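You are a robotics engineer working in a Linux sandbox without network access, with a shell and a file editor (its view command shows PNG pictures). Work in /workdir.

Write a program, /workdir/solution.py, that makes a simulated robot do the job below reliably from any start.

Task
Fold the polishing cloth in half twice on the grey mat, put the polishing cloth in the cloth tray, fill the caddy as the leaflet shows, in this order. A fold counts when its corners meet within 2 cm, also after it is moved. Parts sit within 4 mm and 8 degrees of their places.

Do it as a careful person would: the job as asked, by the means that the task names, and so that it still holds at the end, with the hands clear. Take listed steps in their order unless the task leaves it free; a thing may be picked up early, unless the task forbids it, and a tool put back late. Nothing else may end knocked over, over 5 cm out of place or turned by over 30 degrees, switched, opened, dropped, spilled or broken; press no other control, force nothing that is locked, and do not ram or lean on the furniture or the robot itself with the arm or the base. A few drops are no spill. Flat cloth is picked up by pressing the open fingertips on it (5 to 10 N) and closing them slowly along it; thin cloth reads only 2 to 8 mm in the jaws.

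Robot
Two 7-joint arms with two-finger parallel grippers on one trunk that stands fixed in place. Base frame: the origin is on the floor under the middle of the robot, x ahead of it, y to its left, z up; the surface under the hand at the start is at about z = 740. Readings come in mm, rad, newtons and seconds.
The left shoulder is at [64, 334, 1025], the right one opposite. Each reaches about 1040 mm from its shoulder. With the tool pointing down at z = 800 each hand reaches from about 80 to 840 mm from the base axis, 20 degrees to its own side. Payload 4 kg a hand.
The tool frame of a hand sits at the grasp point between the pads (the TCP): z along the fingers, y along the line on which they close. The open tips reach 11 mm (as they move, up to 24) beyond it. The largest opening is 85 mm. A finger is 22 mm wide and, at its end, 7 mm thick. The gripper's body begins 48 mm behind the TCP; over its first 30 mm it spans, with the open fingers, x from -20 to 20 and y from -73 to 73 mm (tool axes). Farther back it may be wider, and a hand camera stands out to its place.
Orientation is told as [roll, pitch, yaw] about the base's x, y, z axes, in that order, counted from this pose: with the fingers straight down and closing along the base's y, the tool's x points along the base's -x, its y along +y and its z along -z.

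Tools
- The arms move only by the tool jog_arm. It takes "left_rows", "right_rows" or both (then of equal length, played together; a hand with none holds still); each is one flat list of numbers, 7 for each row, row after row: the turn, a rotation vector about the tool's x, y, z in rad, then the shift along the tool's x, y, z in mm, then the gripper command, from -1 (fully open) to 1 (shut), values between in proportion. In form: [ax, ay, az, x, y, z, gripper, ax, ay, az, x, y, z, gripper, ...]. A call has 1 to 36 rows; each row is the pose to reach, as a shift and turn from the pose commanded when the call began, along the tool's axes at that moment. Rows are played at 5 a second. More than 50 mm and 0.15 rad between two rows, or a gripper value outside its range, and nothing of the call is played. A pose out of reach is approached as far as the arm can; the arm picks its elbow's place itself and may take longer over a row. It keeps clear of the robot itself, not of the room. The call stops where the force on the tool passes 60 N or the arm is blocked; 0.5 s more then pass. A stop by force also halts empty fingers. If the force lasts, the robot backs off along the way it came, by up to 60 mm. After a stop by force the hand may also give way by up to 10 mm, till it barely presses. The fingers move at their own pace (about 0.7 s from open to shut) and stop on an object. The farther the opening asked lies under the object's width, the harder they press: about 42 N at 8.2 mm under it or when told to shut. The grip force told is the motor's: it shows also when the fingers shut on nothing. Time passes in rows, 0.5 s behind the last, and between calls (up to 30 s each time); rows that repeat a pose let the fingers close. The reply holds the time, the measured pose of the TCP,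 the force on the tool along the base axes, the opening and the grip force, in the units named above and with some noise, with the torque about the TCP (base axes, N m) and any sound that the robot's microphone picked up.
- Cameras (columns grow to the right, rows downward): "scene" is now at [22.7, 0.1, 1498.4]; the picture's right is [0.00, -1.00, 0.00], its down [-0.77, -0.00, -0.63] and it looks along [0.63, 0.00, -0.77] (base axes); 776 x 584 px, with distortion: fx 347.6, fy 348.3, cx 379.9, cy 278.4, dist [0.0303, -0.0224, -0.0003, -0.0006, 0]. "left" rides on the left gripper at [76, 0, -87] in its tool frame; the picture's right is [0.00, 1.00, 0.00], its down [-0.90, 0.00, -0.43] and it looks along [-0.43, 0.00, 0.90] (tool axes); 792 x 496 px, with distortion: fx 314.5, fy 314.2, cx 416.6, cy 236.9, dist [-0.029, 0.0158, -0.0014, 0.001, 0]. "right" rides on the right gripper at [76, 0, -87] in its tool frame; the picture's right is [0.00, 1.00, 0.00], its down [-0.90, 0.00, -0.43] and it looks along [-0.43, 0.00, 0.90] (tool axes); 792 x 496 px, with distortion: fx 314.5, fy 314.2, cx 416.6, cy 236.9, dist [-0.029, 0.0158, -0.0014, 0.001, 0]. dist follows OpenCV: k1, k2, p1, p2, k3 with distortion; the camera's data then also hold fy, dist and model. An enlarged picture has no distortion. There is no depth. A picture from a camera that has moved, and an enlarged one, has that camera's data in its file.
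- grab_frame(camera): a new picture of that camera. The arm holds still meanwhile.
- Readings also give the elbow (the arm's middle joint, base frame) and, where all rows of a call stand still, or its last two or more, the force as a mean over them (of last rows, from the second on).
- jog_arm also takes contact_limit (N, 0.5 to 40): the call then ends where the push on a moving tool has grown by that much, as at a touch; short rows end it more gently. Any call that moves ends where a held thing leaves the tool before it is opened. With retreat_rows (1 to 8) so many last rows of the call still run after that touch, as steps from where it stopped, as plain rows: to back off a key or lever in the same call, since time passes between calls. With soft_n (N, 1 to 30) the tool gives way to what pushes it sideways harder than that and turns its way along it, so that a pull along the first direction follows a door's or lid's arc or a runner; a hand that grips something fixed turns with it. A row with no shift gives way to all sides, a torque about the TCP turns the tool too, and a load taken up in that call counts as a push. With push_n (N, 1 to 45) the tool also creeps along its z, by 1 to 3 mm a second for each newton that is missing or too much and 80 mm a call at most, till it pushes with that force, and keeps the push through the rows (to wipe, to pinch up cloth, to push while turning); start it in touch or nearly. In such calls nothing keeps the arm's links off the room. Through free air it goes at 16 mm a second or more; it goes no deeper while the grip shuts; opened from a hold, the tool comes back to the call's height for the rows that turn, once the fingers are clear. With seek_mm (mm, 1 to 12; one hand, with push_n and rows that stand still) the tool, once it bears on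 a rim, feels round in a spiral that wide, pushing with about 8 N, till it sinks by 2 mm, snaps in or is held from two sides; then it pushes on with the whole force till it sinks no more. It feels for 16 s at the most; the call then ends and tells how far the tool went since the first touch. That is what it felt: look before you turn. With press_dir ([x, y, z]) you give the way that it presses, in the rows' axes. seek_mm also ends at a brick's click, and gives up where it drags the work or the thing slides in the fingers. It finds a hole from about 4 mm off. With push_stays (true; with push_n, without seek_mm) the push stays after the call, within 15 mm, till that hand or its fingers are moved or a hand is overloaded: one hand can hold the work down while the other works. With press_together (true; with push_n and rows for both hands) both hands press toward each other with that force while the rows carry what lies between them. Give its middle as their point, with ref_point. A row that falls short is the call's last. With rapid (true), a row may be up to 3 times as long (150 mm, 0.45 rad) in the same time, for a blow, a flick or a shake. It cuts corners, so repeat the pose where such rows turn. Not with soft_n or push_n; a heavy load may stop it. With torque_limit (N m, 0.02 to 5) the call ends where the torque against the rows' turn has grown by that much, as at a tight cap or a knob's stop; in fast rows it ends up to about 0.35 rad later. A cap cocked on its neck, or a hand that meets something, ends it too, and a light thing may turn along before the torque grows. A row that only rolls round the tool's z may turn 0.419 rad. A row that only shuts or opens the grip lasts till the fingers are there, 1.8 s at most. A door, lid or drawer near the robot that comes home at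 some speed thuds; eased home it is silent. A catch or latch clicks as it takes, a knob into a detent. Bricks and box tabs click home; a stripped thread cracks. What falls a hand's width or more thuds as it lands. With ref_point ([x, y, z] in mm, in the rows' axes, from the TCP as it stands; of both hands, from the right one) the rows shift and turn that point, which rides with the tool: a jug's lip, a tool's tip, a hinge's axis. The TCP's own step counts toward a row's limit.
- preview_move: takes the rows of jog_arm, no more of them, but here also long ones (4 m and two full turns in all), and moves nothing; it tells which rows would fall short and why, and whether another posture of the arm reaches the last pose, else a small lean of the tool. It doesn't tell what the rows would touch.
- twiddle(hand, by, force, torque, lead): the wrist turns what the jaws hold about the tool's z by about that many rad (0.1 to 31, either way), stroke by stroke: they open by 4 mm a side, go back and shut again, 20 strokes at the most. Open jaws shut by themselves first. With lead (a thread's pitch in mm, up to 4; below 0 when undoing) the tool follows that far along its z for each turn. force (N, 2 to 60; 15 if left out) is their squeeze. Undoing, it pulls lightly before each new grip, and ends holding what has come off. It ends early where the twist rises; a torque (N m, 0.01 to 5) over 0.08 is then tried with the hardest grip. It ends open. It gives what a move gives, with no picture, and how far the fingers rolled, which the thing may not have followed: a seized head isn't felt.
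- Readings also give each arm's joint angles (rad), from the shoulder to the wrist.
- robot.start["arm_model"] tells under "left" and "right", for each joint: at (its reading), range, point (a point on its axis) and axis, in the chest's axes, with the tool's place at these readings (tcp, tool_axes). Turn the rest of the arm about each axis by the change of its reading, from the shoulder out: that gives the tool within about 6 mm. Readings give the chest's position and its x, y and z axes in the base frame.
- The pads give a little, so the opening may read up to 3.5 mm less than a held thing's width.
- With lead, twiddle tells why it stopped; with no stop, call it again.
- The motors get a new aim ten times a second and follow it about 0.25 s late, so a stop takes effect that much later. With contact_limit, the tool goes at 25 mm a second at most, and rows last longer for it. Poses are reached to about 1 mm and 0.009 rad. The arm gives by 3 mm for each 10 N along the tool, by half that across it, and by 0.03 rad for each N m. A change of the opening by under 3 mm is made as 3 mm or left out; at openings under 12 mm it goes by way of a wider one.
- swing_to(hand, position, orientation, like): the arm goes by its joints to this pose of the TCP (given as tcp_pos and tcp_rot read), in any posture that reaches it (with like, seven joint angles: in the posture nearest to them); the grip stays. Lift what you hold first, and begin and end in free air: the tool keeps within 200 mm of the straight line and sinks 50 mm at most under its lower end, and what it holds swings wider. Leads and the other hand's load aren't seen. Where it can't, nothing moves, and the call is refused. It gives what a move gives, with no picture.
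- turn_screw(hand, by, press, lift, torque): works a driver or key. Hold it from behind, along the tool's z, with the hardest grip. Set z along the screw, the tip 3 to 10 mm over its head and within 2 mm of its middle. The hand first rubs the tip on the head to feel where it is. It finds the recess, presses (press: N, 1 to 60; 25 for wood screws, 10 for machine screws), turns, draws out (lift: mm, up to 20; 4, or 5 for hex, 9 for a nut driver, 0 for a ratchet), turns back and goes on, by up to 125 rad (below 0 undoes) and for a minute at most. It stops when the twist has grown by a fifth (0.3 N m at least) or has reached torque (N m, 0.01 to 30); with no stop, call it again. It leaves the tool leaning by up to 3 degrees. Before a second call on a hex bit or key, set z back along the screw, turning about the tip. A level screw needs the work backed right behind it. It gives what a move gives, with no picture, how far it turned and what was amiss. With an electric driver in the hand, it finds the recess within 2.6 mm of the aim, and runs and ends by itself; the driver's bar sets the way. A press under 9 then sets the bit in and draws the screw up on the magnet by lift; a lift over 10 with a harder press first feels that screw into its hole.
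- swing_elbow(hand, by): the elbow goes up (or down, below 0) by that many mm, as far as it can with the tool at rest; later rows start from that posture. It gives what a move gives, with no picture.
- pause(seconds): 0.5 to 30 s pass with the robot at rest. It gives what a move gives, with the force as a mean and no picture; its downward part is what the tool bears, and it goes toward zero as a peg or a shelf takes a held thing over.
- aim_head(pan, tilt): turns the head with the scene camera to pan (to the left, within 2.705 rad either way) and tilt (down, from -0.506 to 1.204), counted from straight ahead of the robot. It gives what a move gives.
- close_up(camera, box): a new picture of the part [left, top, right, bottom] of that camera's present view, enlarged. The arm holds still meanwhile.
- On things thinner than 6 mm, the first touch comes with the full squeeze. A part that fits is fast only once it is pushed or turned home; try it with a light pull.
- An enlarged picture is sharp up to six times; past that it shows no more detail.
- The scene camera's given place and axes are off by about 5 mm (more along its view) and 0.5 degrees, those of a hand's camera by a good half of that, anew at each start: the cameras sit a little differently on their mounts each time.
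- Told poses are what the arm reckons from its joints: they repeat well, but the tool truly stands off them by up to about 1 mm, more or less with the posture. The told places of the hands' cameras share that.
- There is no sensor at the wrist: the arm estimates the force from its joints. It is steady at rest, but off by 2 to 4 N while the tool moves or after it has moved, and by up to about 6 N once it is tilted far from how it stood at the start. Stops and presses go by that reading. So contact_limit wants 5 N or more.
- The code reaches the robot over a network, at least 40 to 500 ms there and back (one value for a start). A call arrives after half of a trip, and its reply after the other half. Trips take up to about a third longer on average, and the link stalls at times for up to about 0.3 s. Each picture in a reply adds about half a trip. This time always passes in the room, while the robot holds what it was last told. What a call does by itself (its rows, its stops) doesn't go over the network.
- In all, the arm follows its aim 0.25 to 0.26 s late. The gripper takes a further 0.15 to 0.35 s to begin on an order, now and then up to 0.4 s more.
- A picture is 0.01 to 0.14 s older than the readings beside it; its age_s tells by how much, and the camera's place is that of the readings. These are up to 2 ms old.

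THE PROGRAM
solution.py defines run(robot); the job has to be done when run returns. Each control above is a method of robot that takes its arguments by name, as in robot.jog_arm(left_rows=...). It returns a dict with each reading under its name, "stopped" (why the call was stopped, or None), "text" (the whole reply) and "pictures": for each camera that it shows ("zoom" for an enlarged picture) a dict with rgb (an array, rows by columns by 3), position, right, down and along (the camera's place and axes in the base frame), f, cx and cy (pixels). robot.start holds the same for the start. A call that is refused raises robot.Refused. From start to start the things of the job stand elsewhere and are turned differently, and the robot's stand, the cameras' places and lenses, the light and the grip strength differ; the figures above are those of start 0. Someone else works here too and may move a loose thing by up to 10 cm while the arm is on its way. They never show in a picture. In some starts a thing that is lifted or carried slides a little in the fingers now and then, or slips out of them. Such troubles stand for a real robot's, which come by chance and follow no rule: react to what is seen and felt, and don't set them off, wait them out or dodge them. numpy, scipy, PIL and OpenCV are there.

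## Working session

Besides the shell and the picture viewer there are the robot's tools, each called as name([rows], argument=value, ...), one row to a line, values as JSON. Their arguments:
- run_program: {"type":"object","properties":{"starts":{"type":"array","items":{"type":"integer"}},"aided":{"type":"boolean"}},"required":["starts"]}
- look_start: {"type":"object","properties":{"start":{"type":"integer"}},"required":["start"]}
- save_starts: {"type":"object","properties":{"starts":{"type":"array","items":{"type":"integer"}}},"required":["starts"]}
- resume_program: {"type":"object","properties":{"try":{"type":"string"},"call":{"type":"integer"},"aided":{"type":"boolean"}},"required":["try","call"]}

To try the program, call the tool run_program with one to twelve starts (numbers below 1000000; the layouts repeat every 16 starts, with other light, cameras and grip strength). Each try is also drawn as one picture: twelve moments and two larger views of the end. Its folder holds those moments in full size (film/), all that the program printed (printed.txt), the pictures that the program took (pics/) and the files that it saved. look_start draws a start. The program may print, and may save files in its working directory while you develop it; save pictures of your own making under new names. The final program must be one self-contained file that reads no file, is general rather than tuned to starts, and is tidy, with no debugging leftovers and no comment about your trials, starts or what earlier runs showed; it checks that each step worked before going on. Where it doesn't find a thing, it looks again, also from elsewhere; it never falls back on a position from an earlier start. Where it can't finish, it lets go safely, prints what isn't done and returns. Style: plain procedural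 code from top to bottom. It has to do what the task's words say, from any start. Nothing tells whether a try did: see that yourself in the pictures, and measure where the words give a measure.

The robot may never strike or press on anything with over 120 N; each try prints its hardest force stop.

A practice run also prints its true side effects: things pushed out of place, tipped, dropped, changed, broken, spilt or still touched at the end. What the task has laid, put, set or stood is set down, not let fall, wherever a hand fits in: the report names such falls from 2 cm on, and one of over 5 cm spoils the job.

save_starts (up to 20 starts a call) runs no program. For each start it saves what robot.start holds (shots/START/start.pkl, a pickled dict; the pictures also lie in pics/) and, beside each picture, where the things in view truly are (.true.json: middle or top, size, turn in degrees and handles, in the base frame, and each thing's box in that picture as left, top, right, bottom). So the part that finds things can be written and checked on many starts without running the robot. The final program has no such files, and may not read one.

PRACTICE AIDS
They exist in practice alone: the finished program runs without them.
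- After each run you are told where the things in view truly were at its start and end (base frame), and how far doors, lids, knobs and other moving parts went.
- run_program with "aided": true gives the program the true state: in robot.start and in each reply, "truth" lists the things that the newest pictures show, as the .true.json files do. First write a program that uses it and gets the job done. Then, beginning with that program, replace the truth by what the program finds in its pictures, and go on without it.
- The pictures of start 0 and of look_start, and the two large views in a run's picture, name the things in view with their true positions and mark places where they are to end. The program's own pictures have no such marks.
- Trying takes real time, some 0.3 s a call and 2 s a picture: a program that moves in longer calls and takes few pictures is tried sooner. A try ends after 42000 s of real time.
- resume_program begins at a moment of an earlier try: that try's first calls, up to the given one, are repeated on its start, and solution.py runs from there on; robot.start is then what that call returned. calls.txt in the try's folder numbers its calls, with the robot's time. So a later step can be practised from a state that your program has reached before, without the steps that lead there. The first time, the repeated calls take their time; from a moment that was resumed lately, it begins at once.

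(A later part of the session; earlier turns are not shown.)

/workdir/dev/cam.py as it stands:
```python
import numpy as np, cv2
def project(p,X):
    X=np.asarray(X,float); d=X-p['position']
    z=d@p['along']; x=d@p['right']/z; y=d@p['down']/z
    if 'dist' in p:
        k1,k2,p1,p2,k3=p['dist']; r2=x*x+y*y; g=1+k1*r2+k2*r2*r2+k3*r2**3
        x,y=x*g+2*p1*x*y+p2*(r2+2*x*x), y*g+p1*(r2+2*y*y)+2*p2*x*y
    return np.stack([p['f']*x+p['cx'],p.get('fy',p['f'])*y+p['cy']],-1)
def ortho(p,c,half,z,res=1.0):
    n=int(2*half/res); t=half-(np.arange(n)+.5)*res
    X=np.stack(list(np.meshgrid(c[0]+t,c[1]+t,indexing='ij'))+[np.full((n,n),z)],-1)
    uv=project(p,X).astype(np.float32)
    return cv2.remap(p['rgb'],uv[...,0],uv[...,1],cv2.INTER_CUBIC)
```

run_program(starts=[5,21,37,53,69,85,101,117,133,149,165,181], aided=true)

```text
start 5: the program ran to its end; ended at 108 s after 54 calls; force stops 0; side effects: none; picture: runs/007_start5/film.png
truly, at the start (base frame, mm): polishing cloth middle [625.0, -4.0, 758.0], its own corners [[704.0, 17.0, 750.0], [672.0, -60.0, 741.0], [512.0, -16.0, 741.0], [623.0, 120.0, 741.0]], 24% lying open; grey mat top [748.0, -35.0, 740.0], turned -90.0 degrees; tray top [618.0, 300.0, 744.0], turned -90.0 degrees; four-hole caddy middle [684.0, -239.0, 754.0], turned -132.0 degrees; cleaner bottle middle [594.0, -427.0, 796.0], turned -114.0 degrees; dust blower middle [781.0, -407.0, 804.0], turned -48.0 degrees; swab tube middle [467.0, -383.0, 782.0], turned 51.0 degrees; lens brush middle [528.0, -268.0, 748.0], turned 121.0 degrees; cloth tray middle [618.0, 300.0, 751.0], turned -90.0 degrees
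truly, at the end (base frame, mm): polishing cloth middle [664.0, 314.0, 763.0], its own corners [[705.0, 243.0, 761.0], [657.0, 239.0, 745.0], [642.0, 274.0, 745.0], [657.0, 213.0, 759.0]], 21% lying open; grey mat top [748.0, -35.0, 740.0], turned -90.0 degrees; tray top [618.0, 300.0, 744.0], turned -90.0 degrees; four-hole caddy middle [684.0, -239.0, 754.0], turned -132.0 degrees; cleaner bottle middle [594.0, -427.0, 796.0], turned -114.0 degrees; dust blower middle [781.0, -407.0, 804.0], turned -48.0 degrees; swab tube middle [467.0, -383.0, 782.0], turned 51.0 degrees; lens brush middle [528.0, -268.0, 748.0], turned 121.0 degrees; scrap tray middle [688.0, 530.0, 754.0], turned -90.0 degrees; cloth tray middle [618.0, 300.0, 751.0], turned -90.0 degrees; new thumb stick middle [645.0, 712.0, 766.0], turned -90.0 degrees; game controller middle [624.0, 735.0, 751.0], turned -90.0 degrees; controller faceplate middle [648.0, 735.0, 761.0], turned -90.0 degrees; new thumb stick middle [645.0, 758.0, 766.0], turned -90.0 degrees; caddy leaflet middle [913.0, -127.0, 873.0], turned -94.0 degrees
E1 [14. -8.  7.] [ 8. 13. 14.]
E2 25
E3 72

start 21: the program ran to its end; ended at 70 s after 39 calls; force stops 0; side effects: none; picture: runs/007_start21/film.png
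truly, at the start (base frame, mm): polishing cloth middle [625.0, -4.0, 758.0], its own corners [[704.0, 17.0, 750.0], [672.0, -60.0, 741.0], [512.0, -16.0, 741.0], [623.0, 120.0, 741.0]], 24% lying open; grey mat top [748.0, -35.0, 740.0], turned -90.0 degrees; tray top [618.0, 300.0, 744.0], turned -90.0 degrees; four-hole caddy middle [684.0, -239.0, 754.0], turned -132.0 degrees; cleaner bottle middle [594.0, -427.0, 796.0], turned -114.0 degrees; dust blower middle [781.0, -407.0, 804.0], turned -48.0 degrees; swab tube middle [467.0, -383.0, 782.0], turned 51.0 degrees; lens brush middle [528.0, -268.0, 748.0], turned 121.0 degrees; cloth tray middle [618.0, 300.0, 751.0], turned -90.0 degrees
truly, at the end (base frame, mm): polishing cloth middle [563.0, 116.0, 754.0], its own corners [[465.0, 177.0, 741.0], [588.0, 13.0, 741.0], [487.0, 220.0, 746.0], [740.0, 139.0, 754.0]], 37% lying open; grey mat top [748.0, -35.0, 740.0], turned -90.0 degrees; tray top [618.0, 300.0, 744.0], turned -90.0 degrees; four-hole caddy middle [684.0, -239.0, 754.0], turned -132.0 degrees; cleaner bottle middle [594.0, -427.0, 796.0], turned -114.0 degrees; dust blower middle [781.0, -407.0, 804.0], turned -48.0 degrees; swab tube middle [467.0, -383.0, 782.0], turned 51.0 degrees; lens brush middle [528.0, -268.0, 748.0], turned 121.0 degrees; cloth tray middle [618.0, 300.0, 751.0], turned -90.0 degrees; scrap tray middle [688.0, 530.0, 754.0], turned -90.0 degrees
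E1 [-253.   81.   -8.] [-123.  164.    0.]
E2 278

start 37: the program ran to its end; ended at 82 s after 39 calls; force stops 0; side effects: none; picture: runs/007_start37/film.png
truly, at the start (base frame, mm): polishing cloth middle [625.0, -4.0, 758.0], its own corners [[704.0, 17.0, 750.0], [672.0, -60.0, 741.0], [512.0, -16.0, 741.0], [623.0, 120.0, 741.0]], 24% lying open; grey mat top [748.0, -35.0, 740.0], turned -90.0 degrees; tray top [618.0, 300.0, 744.0], turned -90.0 degrees; four-hole caddy middle [684.0, -239.0, 754.0], turned -132.0 degrees; cleaner bottle middle [594.0, -427.0, 796.0], turned -114.0 degrees; dust blower middle [781.0, -407.0, 804.0], turned -48.0 degrees; swab tube middle [467.0, -383.0, 782.0], turned 51.0 degrees; lens brush middle [528.0, -268.0, 748.0], turned 121.0 degrees; cloth tray middle [618.0, 300.0, 751.0], turned -90.0 degrees
truly, at the end (base frame, mm): polishing cloth middle [533.0, 126.0, 750.0], its own corners [[451.0, 176.0, 754.0], [466.0, 56.0, 750.0], [453.0, 128.0, 746.0], [714.0, 164.0, 755.0]], 30% lying open; grey mat top [748.0, -35.0, 740.0], turned -90.0 degrees; tray top [618.0, 302.0, 744.0], turned -90.0 degrees; four-hole caddy middle [684.0, -239.0, 754.0], turned -132.0 degrees; cleaner bottle middle [594.0, -427.0, 796.0], turned -114.0 degrees; dust blower middle [781.0, -407.0, 804.0], turned -48.0 degrees; swab tube middle [467.0, -383.0, 782.0], turned 51.0 degrees; lens brush middle [528.0, -268.0, 748.0], turned 121.0 degrees; cloth tray middle [618.0, 302.0, 751.0], turned -90.0 degrees; scrap tray middle [688.0, 530.0, 754.0], turned -90.0 degrees
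E1 [-288.   34.    4.] [ 11. -66.  -1.]
E2 271

start 53: the program ran to its end; ended at 105 s after 54 calls; force stops 0; side effects: none; picture: runs/007_start53/film.png
truly, at the start (base frame, mm): polishing cloth middle [625.0, -4.0, 758.0], its own corners [[704.0, 17.0, 750.0], [672.0, -60.0, 741.0], [512.0, -16.0, 741.0], [623.0, 120.0, 741.0]], 24% lying open; grey mat top [748.0, -35.0, 740.0], turned -90.0 degrees; tray top [618.0, 300.0, 744.0], turned -90.0 degrees; four-hole caddy middle [684.0, -239.0, 754.0], turned -132.0 degrees; cleaner bottle middle [594.0, -427.0, 796.0], turned -114.0 degrees; dust blower middle [781.0, -407.0, 804.0], turned -48.0 degrees; swab tube middle [467.0, -383.0, 782.0], turned 51.0 degrees; lens brush middle [528.0, -268.0, 748.0], turned 121.0 degrees; cloth tray middle [618.0, 300.0, 751.0], turned -90.0 degrees
truly, at the end (base frame, mm): polishing cloth middle [648.0, 194.0, 763.0], its own corners [[669.0, 129.0, 755.0], [656.0, 145.0, 774.0], [617.0, 143.0, 749.0], [634.0, 148.0, 797.0]], 22% lying open; grey mat top [748.0, -35.0, 740.0], turned -90.0 degrees; tray top [618.0, 300.0, 744.0], turned -90.0 degrees; four-hole caddy middle [684.0, -239.0, 754.0], turned -132.0 degrees; cleaner bottle middle [594.0, -427.0, 796.0], turned -114.0 degrees; dust blower middle [781.0, -407.0, 804.0], turned -48.0 degrees; swab tube middle [467.0, -383.0, 782.0], turned 51.0 degrees; lens brush middle [533.0, -272.0, 748.0], turned 115.0 degrees; scrap tray middle [688.0, 530.0, 754.0], turned -90.0 degrees; cloth tray middle [618.0, 300.0, 751.0], turned -90.0 degrees; new thumb stick middle [645.0, 712.0, 766.0], turned -90.0 degrees; game controller middle [624.0, 735.0, 751.0], turned -90.0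 degrees; controller faceplate middle [648.0, 735.0, 761.0], turned -90.0 degrees; new thumb stick middle [645.0, 758.0, 766.0], turned -90.0 degrees; caddy leaflet middle [913.0, -127.0, 873.0], turned -94.0 degrees
E1 [33.  1.  3.] [18.  4. 10.]
E2 39
E3 58

start 69: the program ran to its end; ended at 78 s after 39 calls; force stops 1, the hardest at 74 N; side effects: cl cloth is still touched; picture: runs/007_start69/film.png
truly, at the start (base frame, mm): polishing cloth middle [625.0, -4.0, 758.0], its own corners [[704.0, 17.0, 750.0], [672.0, -60.0, 741.0], [512.0, -16.0, 741.0], [623.0, 120.0, 741.0]], 24% lying open; grey mat top [748.0, -35.0, 740.0], turned -90.0 degrees; tray top [618.0, 300.0, 744.0], turned -90.0 degrees; four-hole caddy middle [684.0, -239.0, 754.0], turned -132.0 degrees; cleaner bottle middle [594.0, -427.0, 796.0], turned -114.0 degrees; dust blower middle [781.0, -407.0, 804.0], turned -48.0 degrees; swab tube middle [467.0, -383.0, 782.0], turned 51.0 degrees; lens brush middle [528.0, -268.0, 748.0], turned 121.0 degrees
truly, at the end (base frame, mm): polishing cloth middle [485.0, -155.0, 755.0], its own corners [[425.0, -161.0, 750.0], [455.0, -274.0, 746.0], [397.0, -173.0, 744.0], [511.0, -54.0, 758.0]], 27% lying open; grey mat top [748.0, -35.0, 740.0], turned -90.0 degrees; four-hole caddy middle [686.0, -241.0, 754.0], turned -132.0 degrees; cleaner bottle middle [594.0, -427.0, 796.0], turned -114.0 degrees; swab tube middle [467.0, -383.0, 782.0], turned 51.0 degrees; lens brush middle [523.0, -271.0, 748.0], turned -169.0 degrees; caddy leaflet middle [913.0, -127.0, 873.0], turned -94.0 degrees
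E1 [-86. -98.  -5.] [-21. -61. -11.]
E2 226

start 85: the program ran to its end; ended at 101 s after 54 calls; force stops 0; side effects: none; picture: runs/007_start85/film.png
truly, at the start (base frame, mm): polishing cloth middle [625.0, -4.0, 758.0], its own corners [[704.0, 17.0, 750.0], [672.0, -60.0, 741.0], [512.0, -16.0, 741.0], [623.0, 120.0, 741.0]], 24% lying open; grey mat top [748.0, -35.0, 740.0], turned -90.0 degrees; tray top [618.0, 300.0, 744.0], turned -90.0 degrees; four-hole caddy middle [684.0, -239.0, 754.0], turned -132.0 degrees; cleaner bottle middle [594.0, -427.0, 796.0], turned -114.0 degrees; dust blower middle [781.0, -407.0, 804.0], turned -48.0 degrees; swab tube middle [467.0, -383.0, 782.0], turned 51.0 degrees; lens brush middle [528.0, -268.0, 748.0], turned 121.0 degrees; cloth tray middle [618.0, 300.0, 751.0], turned -90.0 degrees
truly, at the end (base frame, mm): polishing cloth middle [646.0, 198.0, 761.0], its own corners [[671.0, 137.0, 757.0], [625.0, 140.0, 780.0], [617.0, 155.0, 786.0], [652.0, 153.0, 770.0]], 20% lying open; grey mat top [748.0, -35.0, 740.0], turned -90.0 degrees; tray top [618.0, 300.0, 744.0], turned -90.0 degrees; four-hole caddy middle [684.0, -239.0, 754.0], turned -132.0 degrees; cleaner bottle middle [594.0, -427.0, 796.0], turned -114.0 degrees; dust blower middle [781.0, -407.0, 804.0], turned -48.0 degrees; swab tube middle [467.0, -383.0, 782.0], turned 51.0 degrees; lens brush middle [528.0, -268.0, 748.0], turned 121.0 degrees; scrap tray middle [688.0, 530.0, 754.0], turned -90.0 degrees; cloth tray middle [618.0, 300.0, 751.0], turned -90.0 degrees; new thumb stick middle [645.0, 712.0, 766.0], turned -90.0 degrees; game controller middle [624.0, 735.0, 751.0], turned -90.0 degrees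; controller faceplate middle [648.0, 735.0, 761.0], turned -90.0 degrees; new thumb stick middle [645.0, 758.0, 766.0], turned -90.0 degrees; caddy leaflet middle [913.0, -127.0, 873.0], turned -94.0 degrees
E1 [ 7. -6.  5.] [9. 7. 8.]
E2 38
E3 64

start 101: the program ran to its end; ended at 105 s after 54 calls; force stops 0; side effects: none; picture: runs/007_start101/film.png
truly, at the start (base frame, mm): polishing cloth middle [625.0, -4.0, 758.0], its own corners [[704.0, 17.0, 750.0], [672.0, -60.0, 741.0], [512.0, -16.0, 741.0], [623.0, 120.0, 741.0]], 24% lying open; grey mat top [748.0, -35.0, 740.0], turned -90.0 degrees; tray top [618.0, 300.0, 744.0], turned -90.0 degrees; four-hole caddy middle [684.0, -239.0, 754.0], turned -132.0 degrees; cleaner bottle middle [594.0, -427.0, 796.0], turned -114.0 degrees; dust blower middle [781.0, -407.0, 804.0], turned -48.0 degrees; swab tube middle [467.0, -383.0, 782.0], turned 51.0 degrees; lens brush middle [528.0, -268.0, 748.0], turned 121.0 degrees; cloth tray middle [618.0, 300.0, 751.0], turned -90.0 degrees
truly, at the end (base frame, mm): polishing cloth middle [658.0, 246.0, 765.0], its own corners [[620.0, 167.0, 787.0], [623.0, 187.0, 763.0], [621.0, 169.0, 775.0], [740.0, 206.0, 759.0]], 18% lying open; grey mat top [748.0, -35.0, 740.0], turned -90.0 degrees; tray top [618.0, 300.0, 744.0], turned -90.0 degrees; four-hole caddy middle [684.0, -239.0, 754.0], turned -132.0 degrees; cleaner bottle middle [594.0, -427.0, 796.0], turned -114.0 degrees; dust blower middle [781.0, -407.0, 804.0], turned -48.0 degrees; swab tube middle [467.0, -383.0, 782.0], turned 51.0 degrees; lens brush middle [528.0, -268.0, 748.0], turned 121.0 degrees; scrap tray middle [688.0, 530.0, 754.0], turned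 -90.0 degrees; cloth tray middle [618.0, 300.0, 751.0], turned -90.0 degrees; new thumb stick middle [645.0, 712.0, 766.0], turned -90.0 degrees; game controller middle [624.0, 735.0, 751.0], turned -90.0 degrees; controller faceplate middle [648.0, 735.0, 761.0], turned -90.0 degrees; new thumb stick middle [645.0, 758.0, 766.0], turned -90.0 degrees; caddy leaflet middle [913.0, -127.0, 873.0], turned -94.0 degrees
E1 [12. -5. 11.] [ 8.  8. 16.]
E2 41
E3 129

start 117: the program ran to its end; ended at 80 s after 39 calls; force stops 0; side effects: none; picture: runs/007_start117/film.png
truly, at the start (base frame, mm): polishing cloth middle [625.0, -4.0, 758.0], its own corners [[704.0, 17.0, 750.0], [672.0, -60.0, 741.0], [512.0, -16.0, 741.0], [623.0, 120.0, 741.0]], 24% lying open; grey mat top [748.0, -35.0, 740.0], turned -90.0 degrees; tray top [618.0, 300.0, 744.0], turned -90.0 degrees; four-hole caddy middle [684.0, -239.0, 754.0], turned -132.0 degrees; cleaner bottle middle [594.0, -427.0, 796.0], turned -114.0 degrees; dust blower middle [781.0, -407.0, 804.0], turned -48.0 degrees; swab tube middle [467.0, -383.0, 782.0], turned 51.0 degrees; lens brush middle [528.0, -268.0, 748.0], turned 121.0 degrees; cloth tray middle [618.0, 300.0, 751.0], turned -90.0 degrees
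truly, at the end (base frame, mm): polishing cloth middle [555.0, 100.0, 755.0], its own corners [[450.0, 159.0, 741.0], [563.0, -21.0, 741.0], [473.0, 189.0, 741.0], [728.0, 143.0, 756.0]], 37% lying open; grey mat top [748.0, -35.0, 740.0], turned -90.0 degrees; tray top [618.0, 300.0, 744.0], turned -90.0 degrees; four-hole caddy middle [684.0, -239.0, 754.0], turned -132.0 degrees; cleaner bottle middle [594.0, -427.0, 796.0], turned -114.0 degrees; dust blower middle [781.0, -407.0, 804.0], turned -48.0 degrees; swab tube middle [467.0, -383.0, 782.0], turned 51.0 degrees; lens brush middle [528.0, -268.0, 748.0], turned 121.0 degrees; cloth tray middle [618.0, 300.0, 751.0], turned -90.0 degrees; scrap tray middle [688.0, 530.0, 754.0], turned -90.0 degrees; caddy leaflet middle [913.0, -127.0, 873.0], turned -94.0 degrees
E1 [-255.   46.  -15.] [-113.  180.    0.]
E2 279

start 133: the program ran to its end; ended at 81 s after 39 calls; force stops 0; side effects: none; picture: runs/007_start133/film.png
truly, at the start (base frame, mm): polishing cloth middle [625.0, -4.0, 758.0], its own corners [[704.0, 17.0, 750.0], [672.0, -60.0, 741.0], [512.0, -16.0, 741.0], [623.0, 120.0, 741.0]], 24% lying open; grey mat top [748.0, -35.0, 740.0], turned -90.0 degrees; tray top [618.0, 300.0, 744.0], turned -90.0 degrees; four-hole caddy middle [684.0, -239.0, 754.0], turned -132.0 degrees; cleaner bottle middle [594.0, -427.0, 796.0], turned -114.0 degrees; dust blower middle [781.0, -407.0, 804.0], turned -48.0 degrees; swab tube middle [467.0, -383.0, 782.0], turned 51.0 degrees; lens brush middle [528.0, -268.0, 748.0], turned 121.0 degrees
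truly, at the end (base frame, mm): polishing cloth middle [557.0, 106.0, 755.0], its own corners [[451.0, 188.0, 749.0], [564.0, -15.0, 747.0], [480.0, 191.0, 761.0], [729.0, 144.0, 756.0]], 38% lying open; grey mat top [748.0, -35.0, 740.0], turned -90.0 degrees; tray top [618.0, 300.0, 744.0], turned -90.0 degrees; four-hole caddy middle [672.0, -289.0, 754.0], turned -132.0 degrees; cleaner bottle middle [594.0, -427.0, 796.0], turned -114.0 degrees; dust blower middle [781.0, -407.0, 804.0], turned -48.0 degrees; swab tube middle [467.0, -383.0, 782.0], turned 51.0 degrees; lens brush middle [528.0, -268.0, 748.0], turned 121.0 degrees; cloth tray middle [618.0, 300.0, 751.0], turned -90.0 degrees; scrap tray middle [688.0, 530.0, 754.0], turned -90.0 degrees
E1 [-249.   47.    5.] [-113.  203.    2.]
E2 282

start 149: the program ran to its end; ended at 74 s after 39 calls; force stops 0; side effects: none; picture: runs/007_start149/film.png
truly, at the start (base frame, mm): polishing cloth middle [625.0, -4.0, 758.0], its own corners [[704.0, 17.0, 750.0], [672.0, -60.0, 741.0], [512.0, -16.0, 741.0], [623.0, 120.0, 741.0]], 24% lying open; grey mat top [748.0, -35.0, 740.0], turned -90.0 degrees; tray top [618.0, 300.0, 744.0], turned -90.0 degrees; four-hole caddy middle [684.0, -239.0, 754.0], turned -132.0 degrees; cleaner bottle middle [594.0, -427.0, 796.0], turned -114.0 degrees; dust blower middle [781.0, -407.0, 804.0], turned -48.0 degrees; swab tube middle [467.0, -383.0, 782.0], turned 51.0 degrees; lens brush middle [528.0, -268.0, 748.0], turned 121.0 degrees; cloth tray middle [618.0, 300.0, 751.0], turned -90.0 degrees
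truly, at the end (base frame, mm): polishing cloth middle [551.0, 103.0, 752.0], its own corners [[450.0, 189.0, 741.0], [564.0, 24.0, 741.0], [477.0, 197.0, 747.0], [732.0, 147.0, 757.0]], 36% lying open; grey mat top [748.0, -35.0, 740.0], turned -90.0 degrees; tray top [618.0, 300.0, 744.0], turned -90.0 degrees; four-hole caddy middle [684.0, -239.0, 754.0], turned -132.0 degrees; cleaner bottle middle [594.0, -427.0, 796.0], turned -114.0 degrees; dust blower middle [781.0, -407.0, 804.0], turned -48.0 degrees; swab tube middle [467.0, -383.0, 782.0], turned 51.0 degrees; lens brush middle [528.0, -268.0, 748.0], turned 121.0 degrees; cloth tray middle [618.0, 300.0, 751.0], turned -90.0 degrees; scrap tray middle [688.0, 530.0, 754.0], turned -90.0 degrees
E1 [-255.   51.  -10.] [-114.  165.    0.]
E2 286

start 165: the program ran to its end; ended at 79 s after 39 calls; force stops 0; side effects: none; picture: runs/007_start165/film.png
truly, at the start (base frame, mm): polishing cloth middle [625.0, -4.0, 758.0], its own corners [[704.0, 17.0, 750.0], [672.0, -60.0, 741.0], [512.0, -16.0, 741.0], [623.0, 120.0, 741.0]], 24% lying open; grey mat top [748.0, -35.0, 740.0], turned -90.0 degrees; tray top [618.0, 300.0, 744.0], turned -90.0 degrees; four-hole caddy middle [684.0, -239.0, 754.0], turned -132.0 degrees; cleaner bottle middle [594.0, -427.0, 796.0], turned -114.0 degrees; dust blower middle [781.0, -407.0, 804.0], turned -48.0 degrees; swab tube middle [467.0, -383.0, 782.0], turned 51.0 degrees; lens brush middle [528.0, -268.0, 748.0], turned 121.0 degrees
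truly, at the end (base frame, mm): polishing cloth middle [451.0, -159.0, 761.0], its own corners [[400.0, -176.0, 741.0], [383.0, -226.0, 742.0], [388.0, -115.0, 735.0], [505.0, -76.0, 749.0]], 24% lying open; grey mat top [748.0, -35.0, 740.0], turned -90.0 degrees; tray top [618.0, 300.0, 744.0], turned -90.0 degrees; four-hole caddy middle [684.0, -239.0, 754.0], turned -132.0 degrees; cleaner bottle middle [594.0, -427.0, 796.0], turned -114.0 degrees; dust blower middle [781.0, -407.0, 804.0], turned -48.0 degrees; swab tube middle [467.0, -383.0, 782.0], turned 51.0 degrees; lens brush middle [528.0, -268.0, 748.0], turned 122.0 degrees; cloth tray middle [618.0, 300.0, 751.0], turned -90.0 degrees; scrap tray middle [688.0, 530.0, 754.0], turned -90.0 degrees
E1 [-112. -136.   -8.] [-11. -70.   2.]
E2 193

start 181: the program ran to its end; ended at 77 s after 39 calls; force stops 0; side effects: none; picture: runs/007_start181/film.png
truly, at the start (base frame, mm): polishing cloth middle [625.0, -4.0, 758.0], its own corners [[704.0, 17.0, 750.0], [672.0, -60.0, 741.0], [512.0, -16.0, 741.0], [623.0, 120.0, 741.0]], 24% lying open; grey mat top [748.0, -35.0, 740.0], turned -90.0 degrees; tray top [618.0, 300.0, 744.0], turned -90.0 degrees; four-hole caddy middle [684.0, -239.0, 754.0], turned -132.0 degrees; cleaner bottle middle [594.0, -427.0, 796.0], turned -114.0 degrees; dust blower middle [781.0, -407.0, 804.0], turned -48.0 degrees; swab tube middle [467.0, -383.0, 782.0], turned 51.0 degrees; lens brush middle [528.0, -268.0, 748.0], turned 121.0 degrees; cloth tray middle [618.0, 300.0, 751.0], turned -90.0 degrees
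truly, at the end (base frame, mm): polishing cloth middle [494.0, 169.0, 762.0], its own corners [[427.0, 38.0, 741.0], [481.0, 207.0, 748.0], [532.0, 304.0, 763.0], [492.0, 162.0, 741.0]], 24% lying open; grey mat top [748.0, -35.0, 740.0], turned -90.0 degrees; tray top [618.0, 300.0, 744.0], turned -90.0 degrees; four-hole caddy middle [684.0, -239.0, 754.0], turned -132.0 degrees; cleaner bottle middle [594.0, -427.0, 796.0], turned -114.0 degrees; dust blower middle [781.0, -407.0, 804.0], turned -48.0 degrees; swab tube middle [467.0, -383.0, 782.0], turned 51.0 degrees; lens brush middle [528.0, -268.0, 748.0], turned 121.0 degrees; cloth tray middle [618.0, 300.0, 751.0], turned -90.0 degrees; scrap tray middle [688.0, 530.0, 754.0], turned -90.0 degrees
E1 [ -17. -144.    6.] [ -50. -100.  -18.]
E2 287
```

```bash
cd /workdir && grep -h "^W\|VAR" runs/007_start{5,21,37,53,69,85,101}/out.txt | tr '\n' ' ' | sed 's/VAR/\nVAR/g'; echo; python3 dev/logs.py 7 5,21,69,85 .4 6 "[0,1,4,5,6,10]"
```

```text
VAR a 22 mode 0 lean 0.09 tilt2 2.00 a2 25 press2 1.50 W 2.40 2.00 W 1.20 2.40 W 2.40 4.10 W 8.00 4.40 
VAR a 28 mode 0 lean 0.09 tilt2 5.00 a2 25 press2 1.50 W 2.30 1.60 W 43.20 42.00 W 36.00 0.00 
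VAR a 22 mode 1 lean 0.09 tilt2 3.50 a2 25 press2 1.50 W 2.20 1.50 W 0.00 0.70 W 35.90 1.90 
VAR a 28 mode 1 lean 0.09 tilt2 2.00 a2 32 press2 1.50 W 2.70 1.10 W 1.50 2.30 W 0.00 3.00 W 8.00 4.90 
VAR a 22 mode 2 lean 0.09 tilt2 5.00 a2 32 press2 1.50 W 2.30 1.60 W 0.00 2.00 W 18.40 3.60 
VAR a 28 mode 2 lean 0.09 tilt2 3.50 a2 32 press2 1.50 W 2.40 1.10 W 1.90 2.70 W 2.40 3.20 W 4.90 4.90 
VAR a 22 mode 0 lean 0.45 tilt2 2.00 a2 25 press2 2.50 W 2.00 1.60 W 2.00 2.30 W 2.70 3.10 W 3.50 4.70 
24
```

View /workdir/view/a.png

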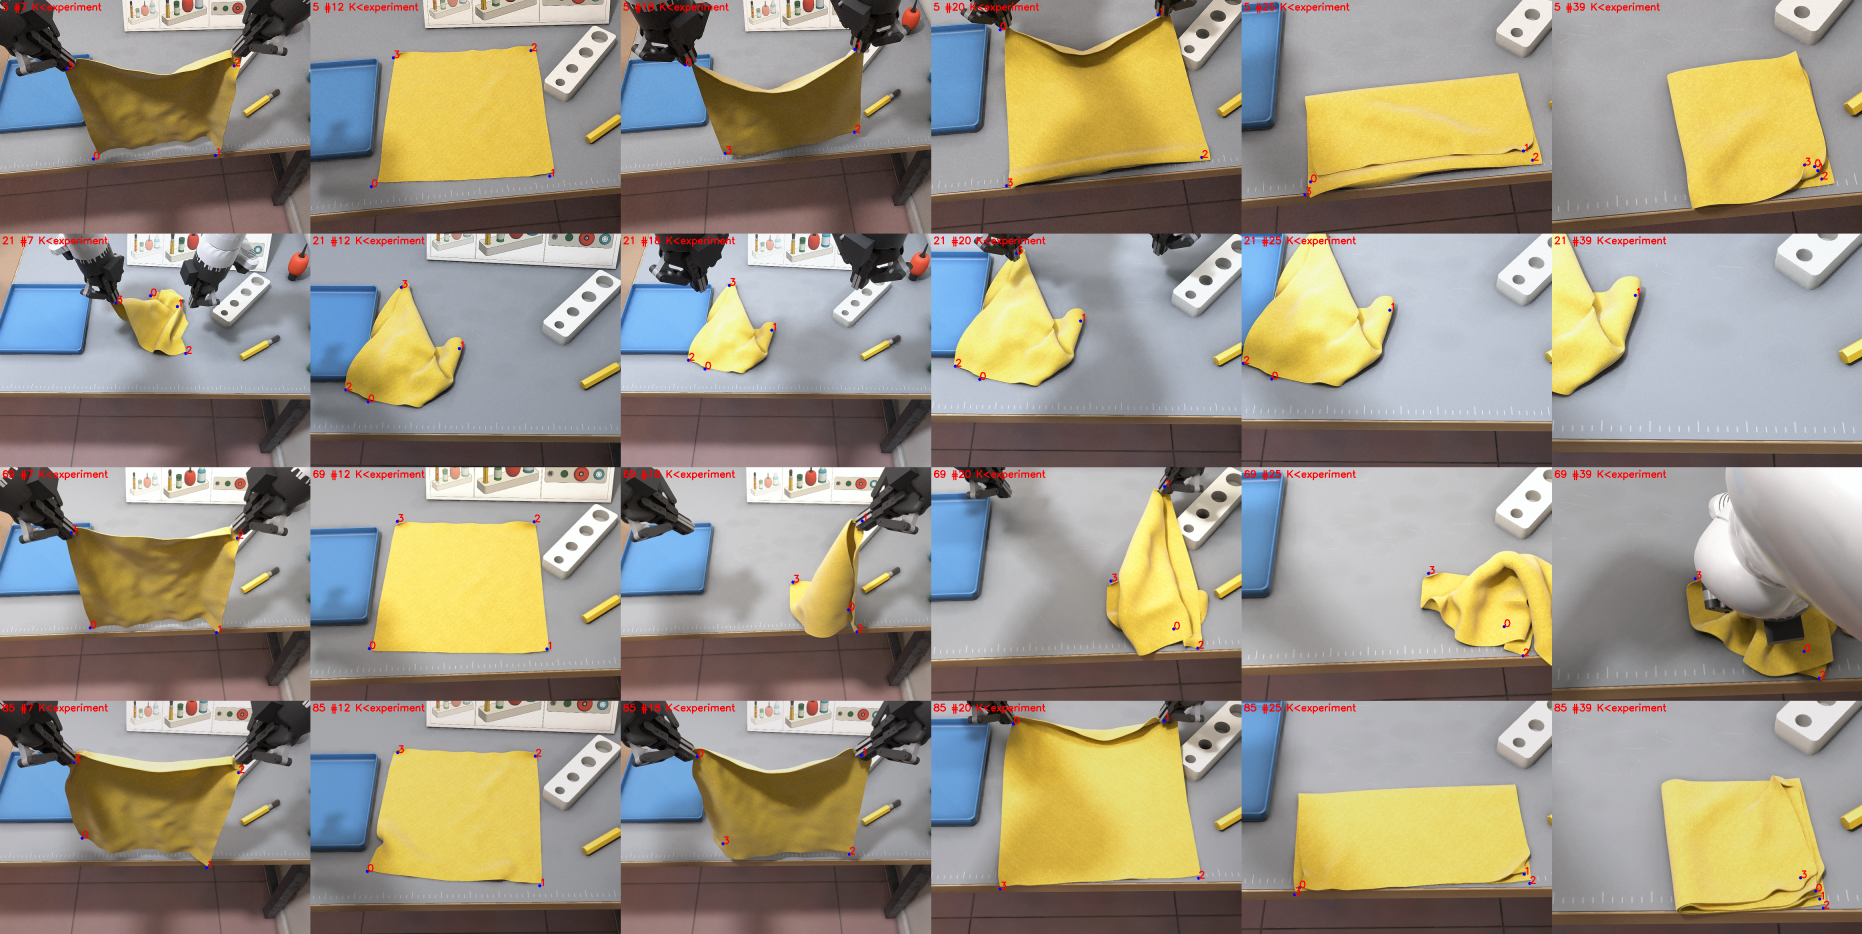

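```bash
cd /workdir && for s in 5 21 37 53 69 85 101 117 133 149 165 181; do echo "$s $(grep -h '^{' runs/007_start$s/out.txt | sed 's/np.float64//g; s/\([0-9]\.[0-9]\)[0-9]*/\1/g') $(grep -h '^W' runs/007_start$s/out.txt | head -2| tr '\n' ' ') $(grep -h 'K rough' runs/007_start$s/out.txt)"; done; sed -n 6,9p runs/007_start21/out.txt | cut -c1-420;  sed -n 17,18p runs/007_start69/out.txt | cut -c1-420; python3 dev/logs.py 7 5,37,69,165 .5 4 "[2,3]"
```

```text
5 {'left': (740.2), 'right': (739.9)} W 2.40 2.00 W 1.20 2.40  K rough [[450,174,741],[437,-141,744],[741,-151,753],[748,145,754]] 754.00
21 {'left': (739.9), 'right': (740.3)} W 2.30 1.60 W 43.20 42.00  K rough [[465,177,741],[588,13,741],[487,220,746],[740,139,754]] 781.00
37 {'left': (739.7), 'right': (739.9)} W 2.20 1.50 W 0.00 0.70  K rough [[457,211,749],[461,47,744],[467,187,762],[736,138,758]] 779.00
53 {'left': (739.9), 'right': (739.9)} W 2.70 1.10 W 1.50 2.30  K rough [[449,172,741],[439,-140,745],[734,-147,755],[746,144,754]] 756.00
69 {'left': (740.0), 'right': (739.7)} W 2.30 1.60 W 0.00 2.00  K rough [[449,173,741],[437,-140,744],[736,-150,755],[748,145,754]] 755.00
85 {'left': (740.2), 'right': (740.0)} W 2.40 1.10 W 1.90 2.70  K rough [[466,178,741],[435,-129,741],[737,-149,754],[750,146,754]] 761.00
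101 {'left': (740.0), 'right': (739.9)} W 2.00 1.60 W 2.00 2.30  K rough [[467,184,742],[435,-124,742],[738,-148,754],[755,151,754]] 763.00
117 {'left': (739.8), 'right': (739.8)} W 2.50 1.10 W 42.50 42.50  K rough [[450,159,741],[563,-21,741],[473,189,741],[728,143,756]] 783.00
133 {'left': (739.7), 'right': (740.0)} W 2.50 1.40 W 37.10 37.40  K rough [[451,188,749],[564,-15,747],[480,191,761],[729,144,756]] 785.00
149 {'left': (740.0), 'right': (740.1)} W 2.70 0.00 W 42.80 42.80  K rough [[450,189,741],[564,24,741],[477,197,747],[732,146,757]] 782.00
165 {'left': (740.1), 'right': (740.4)} W 2.30 1.60 W 1.60 2.00  K rough [[447,166,741],[445,-148,743],[746,-154,744],[747,144,749]] 754.00
181 {'left': (739.9), 'right': (740.9)} W 2.30 1.70 W 2.10 6.10  K rough [[452,164,744],[494,48,742],[517,184,741],[730,143,758]] 785.00
#4 [11 34] jog_a do_grip<experiment |l [623.3,120.1,762.7] F[2,1,3] w47.6 e[377,184,1260] j1.12 |r [511.4,-15.5,763.8] F[1,0,3] w47.2 e[272,-78,1287] j1.00 
#5 [13 66] jog_a do_grip<experiment |l [623.4,97.1,765.3] F[-1,4,3] w2.3 e[374,173,1257] j1.10 |r [533.2,-18.6,766.0] F[-5,0,6] w1.6 e[285,-81,1279] j1.07 
W 2.30 1.60
#6 [15 94] jog_a both<experiment |l [567.7,100.4,897.0] F[0,0,-1] w2.3 e[275,183,1356] j1.03 |r [553.5,-88.5,897.4] F[0,0,-2] w0.0 e[266,-205,1370] j0.97 stopped in row 8 (right hand): the held thing left the tool; the commanded pose is now the measured one
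K rough [[449,173,741],[437,-140,744],[736,-150,755],[748,145,754]] 755.00
#13 [31 211] jog_a do_grip<experiment |l [447.7,174.1,762.9] F[0,0,4] w45.5 e[268,132,1332] j0.51 |r [435.9,-141.0,762.5] F[0,-1,6] w45.2 e[284,-186,1351] j0.53 
8
```

View /workdir/view/a.png

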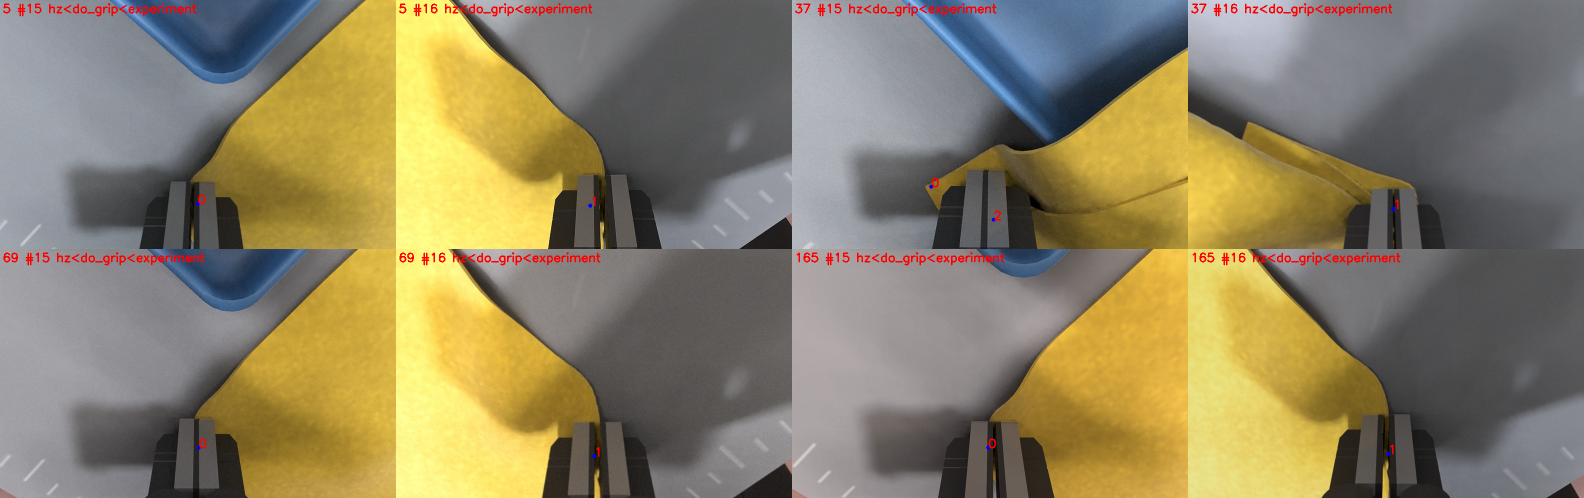

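```bash
cd /workdir && for s in 5 53 85 101; do grep -h '^E\|K laid\|K fold1\|K lift3' runs/007_start$s/out.txt; done; grep -h "carry\|stop\|reach" runs/007_start85/out.txt | cut -c1-330; python3 dev/logs.py 7 5,53,85,101 .42 6 "[7,8,9,11,12,13]"
```

```text
K laid [[666,137,820],[666,-139,827],[428,-179,741],[407,129,747]] 827.00
K fold1 [[420,121,748],[433,-167,755],[425,-180,741],[406,129,741]] 760.00
E1 [14,-8,7] [8,13,14]
E2 25 [[5,-1,-1],[-1,-3,1],[-7,-7,-7],[3,11,8]]
K lift3 [[570,-166,911],[540,-156,938],[533,-156,919],[536,-150,940]] 956.00
E3 72 [[40,1,8],[-8,-3,-8],[-23,32,-8],[-8,-29,6]]
K laid [[668,134,820],[666,-132,828],[425,-197,742],[460,100,747]] 830.00
K fold1 [[490,102,744],[438,-193,751],[420,-197,741],[457,101,741]] 778.00
E1 [33,1,3] [18,4,10]
E2 39 [[11,-8,0],[-1,-11,-5],[-6,-1,-12],[-3,21,17]]
K lift3 [[559,-211,943],[555,-208,942],[549,-199,930],[543,-191,957]] 975.00
E3 58 [[25,-12,-14],[12,4,5],[-27,2,-20],[-10,7,28]]
K laid [[669,129,821],[667,-136,829],[410,-174,741],[395,135,740]] 835.00
K fold1 [[403,130,745],[418,-168,749],[409,-175,741],[396,136,740]] 754.00
E1 [7,-6,5] [9,7,8]
E2 38 [[-4,2,14],[-3,-5,-5],[-10,-9,-11],[17,13,3]]
K lift3 [[523,-155,961],[525,-151,936],[522,-148,933],[529,-152,938]] 961.00
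E3 64 [[30,-9,-16],[-16,-6,7],[-24,9,13],[11,7,-3]]
K laid [[664,135,819],[666,-138,828],[451,-183,741],[424,122,741]] 829.00
K fold1 [[423,116,752],[446,-181,757],[438,-189,741],[411,121,741]] 765.00
E1 [12,-5,11] [8,8,16]
E2 41 [[0,-0,6],[6,-5,-6],[-17,-10,-8],[10,16,8]]
K lift3 [[551,-166,948],[554,-167,937],[545,-156,930],[550,-158,935]] 960.00
E3 129 [[-31,-15,16],[-28,5,-8],[-30,-13,4],[89,24,-12]]
#47 [88 768] jog_a carry<experiment |l [525.0,-33.1,953.9] F[2,0,3] w4.9 e[227,61,1302] j0.58 |r [524.7,-154.5,953.5] F[0,0,0] w4.9 e[252,-296,1398] j0.95 
#49 [92 811] jog_a carry<experiment |l [668.5,280.9,951.7] F[-4,-14,3] w4.9 e[366,214,1289] j0.54 |r [651.6,146.5,953.5] F[4,14,-1] w5.1 e[398,-119,1161] j0.38 right hand out of reach,approached as far as the arm can: row 9 (row 9: joint 4 at its end (1 is at the shoulder); short by 40.0 mm and 0.0 rad)
#50 [94 824] jog_a carry<experiment |l [675.5,292.3,943.7] F[-4,-20,4] w4.3 e[374,222,1283] j0.55 |r [651.9,153.0,952.0] F[6,21,-1] w5.1 e[396,-117,1161] j0.40 right hand out of reach,approached as far as the arm can: row 1 (row 1: joint 4 at its end (1 is at the shoulder); short by 21.0 mm and 0.0 rad)
24
```

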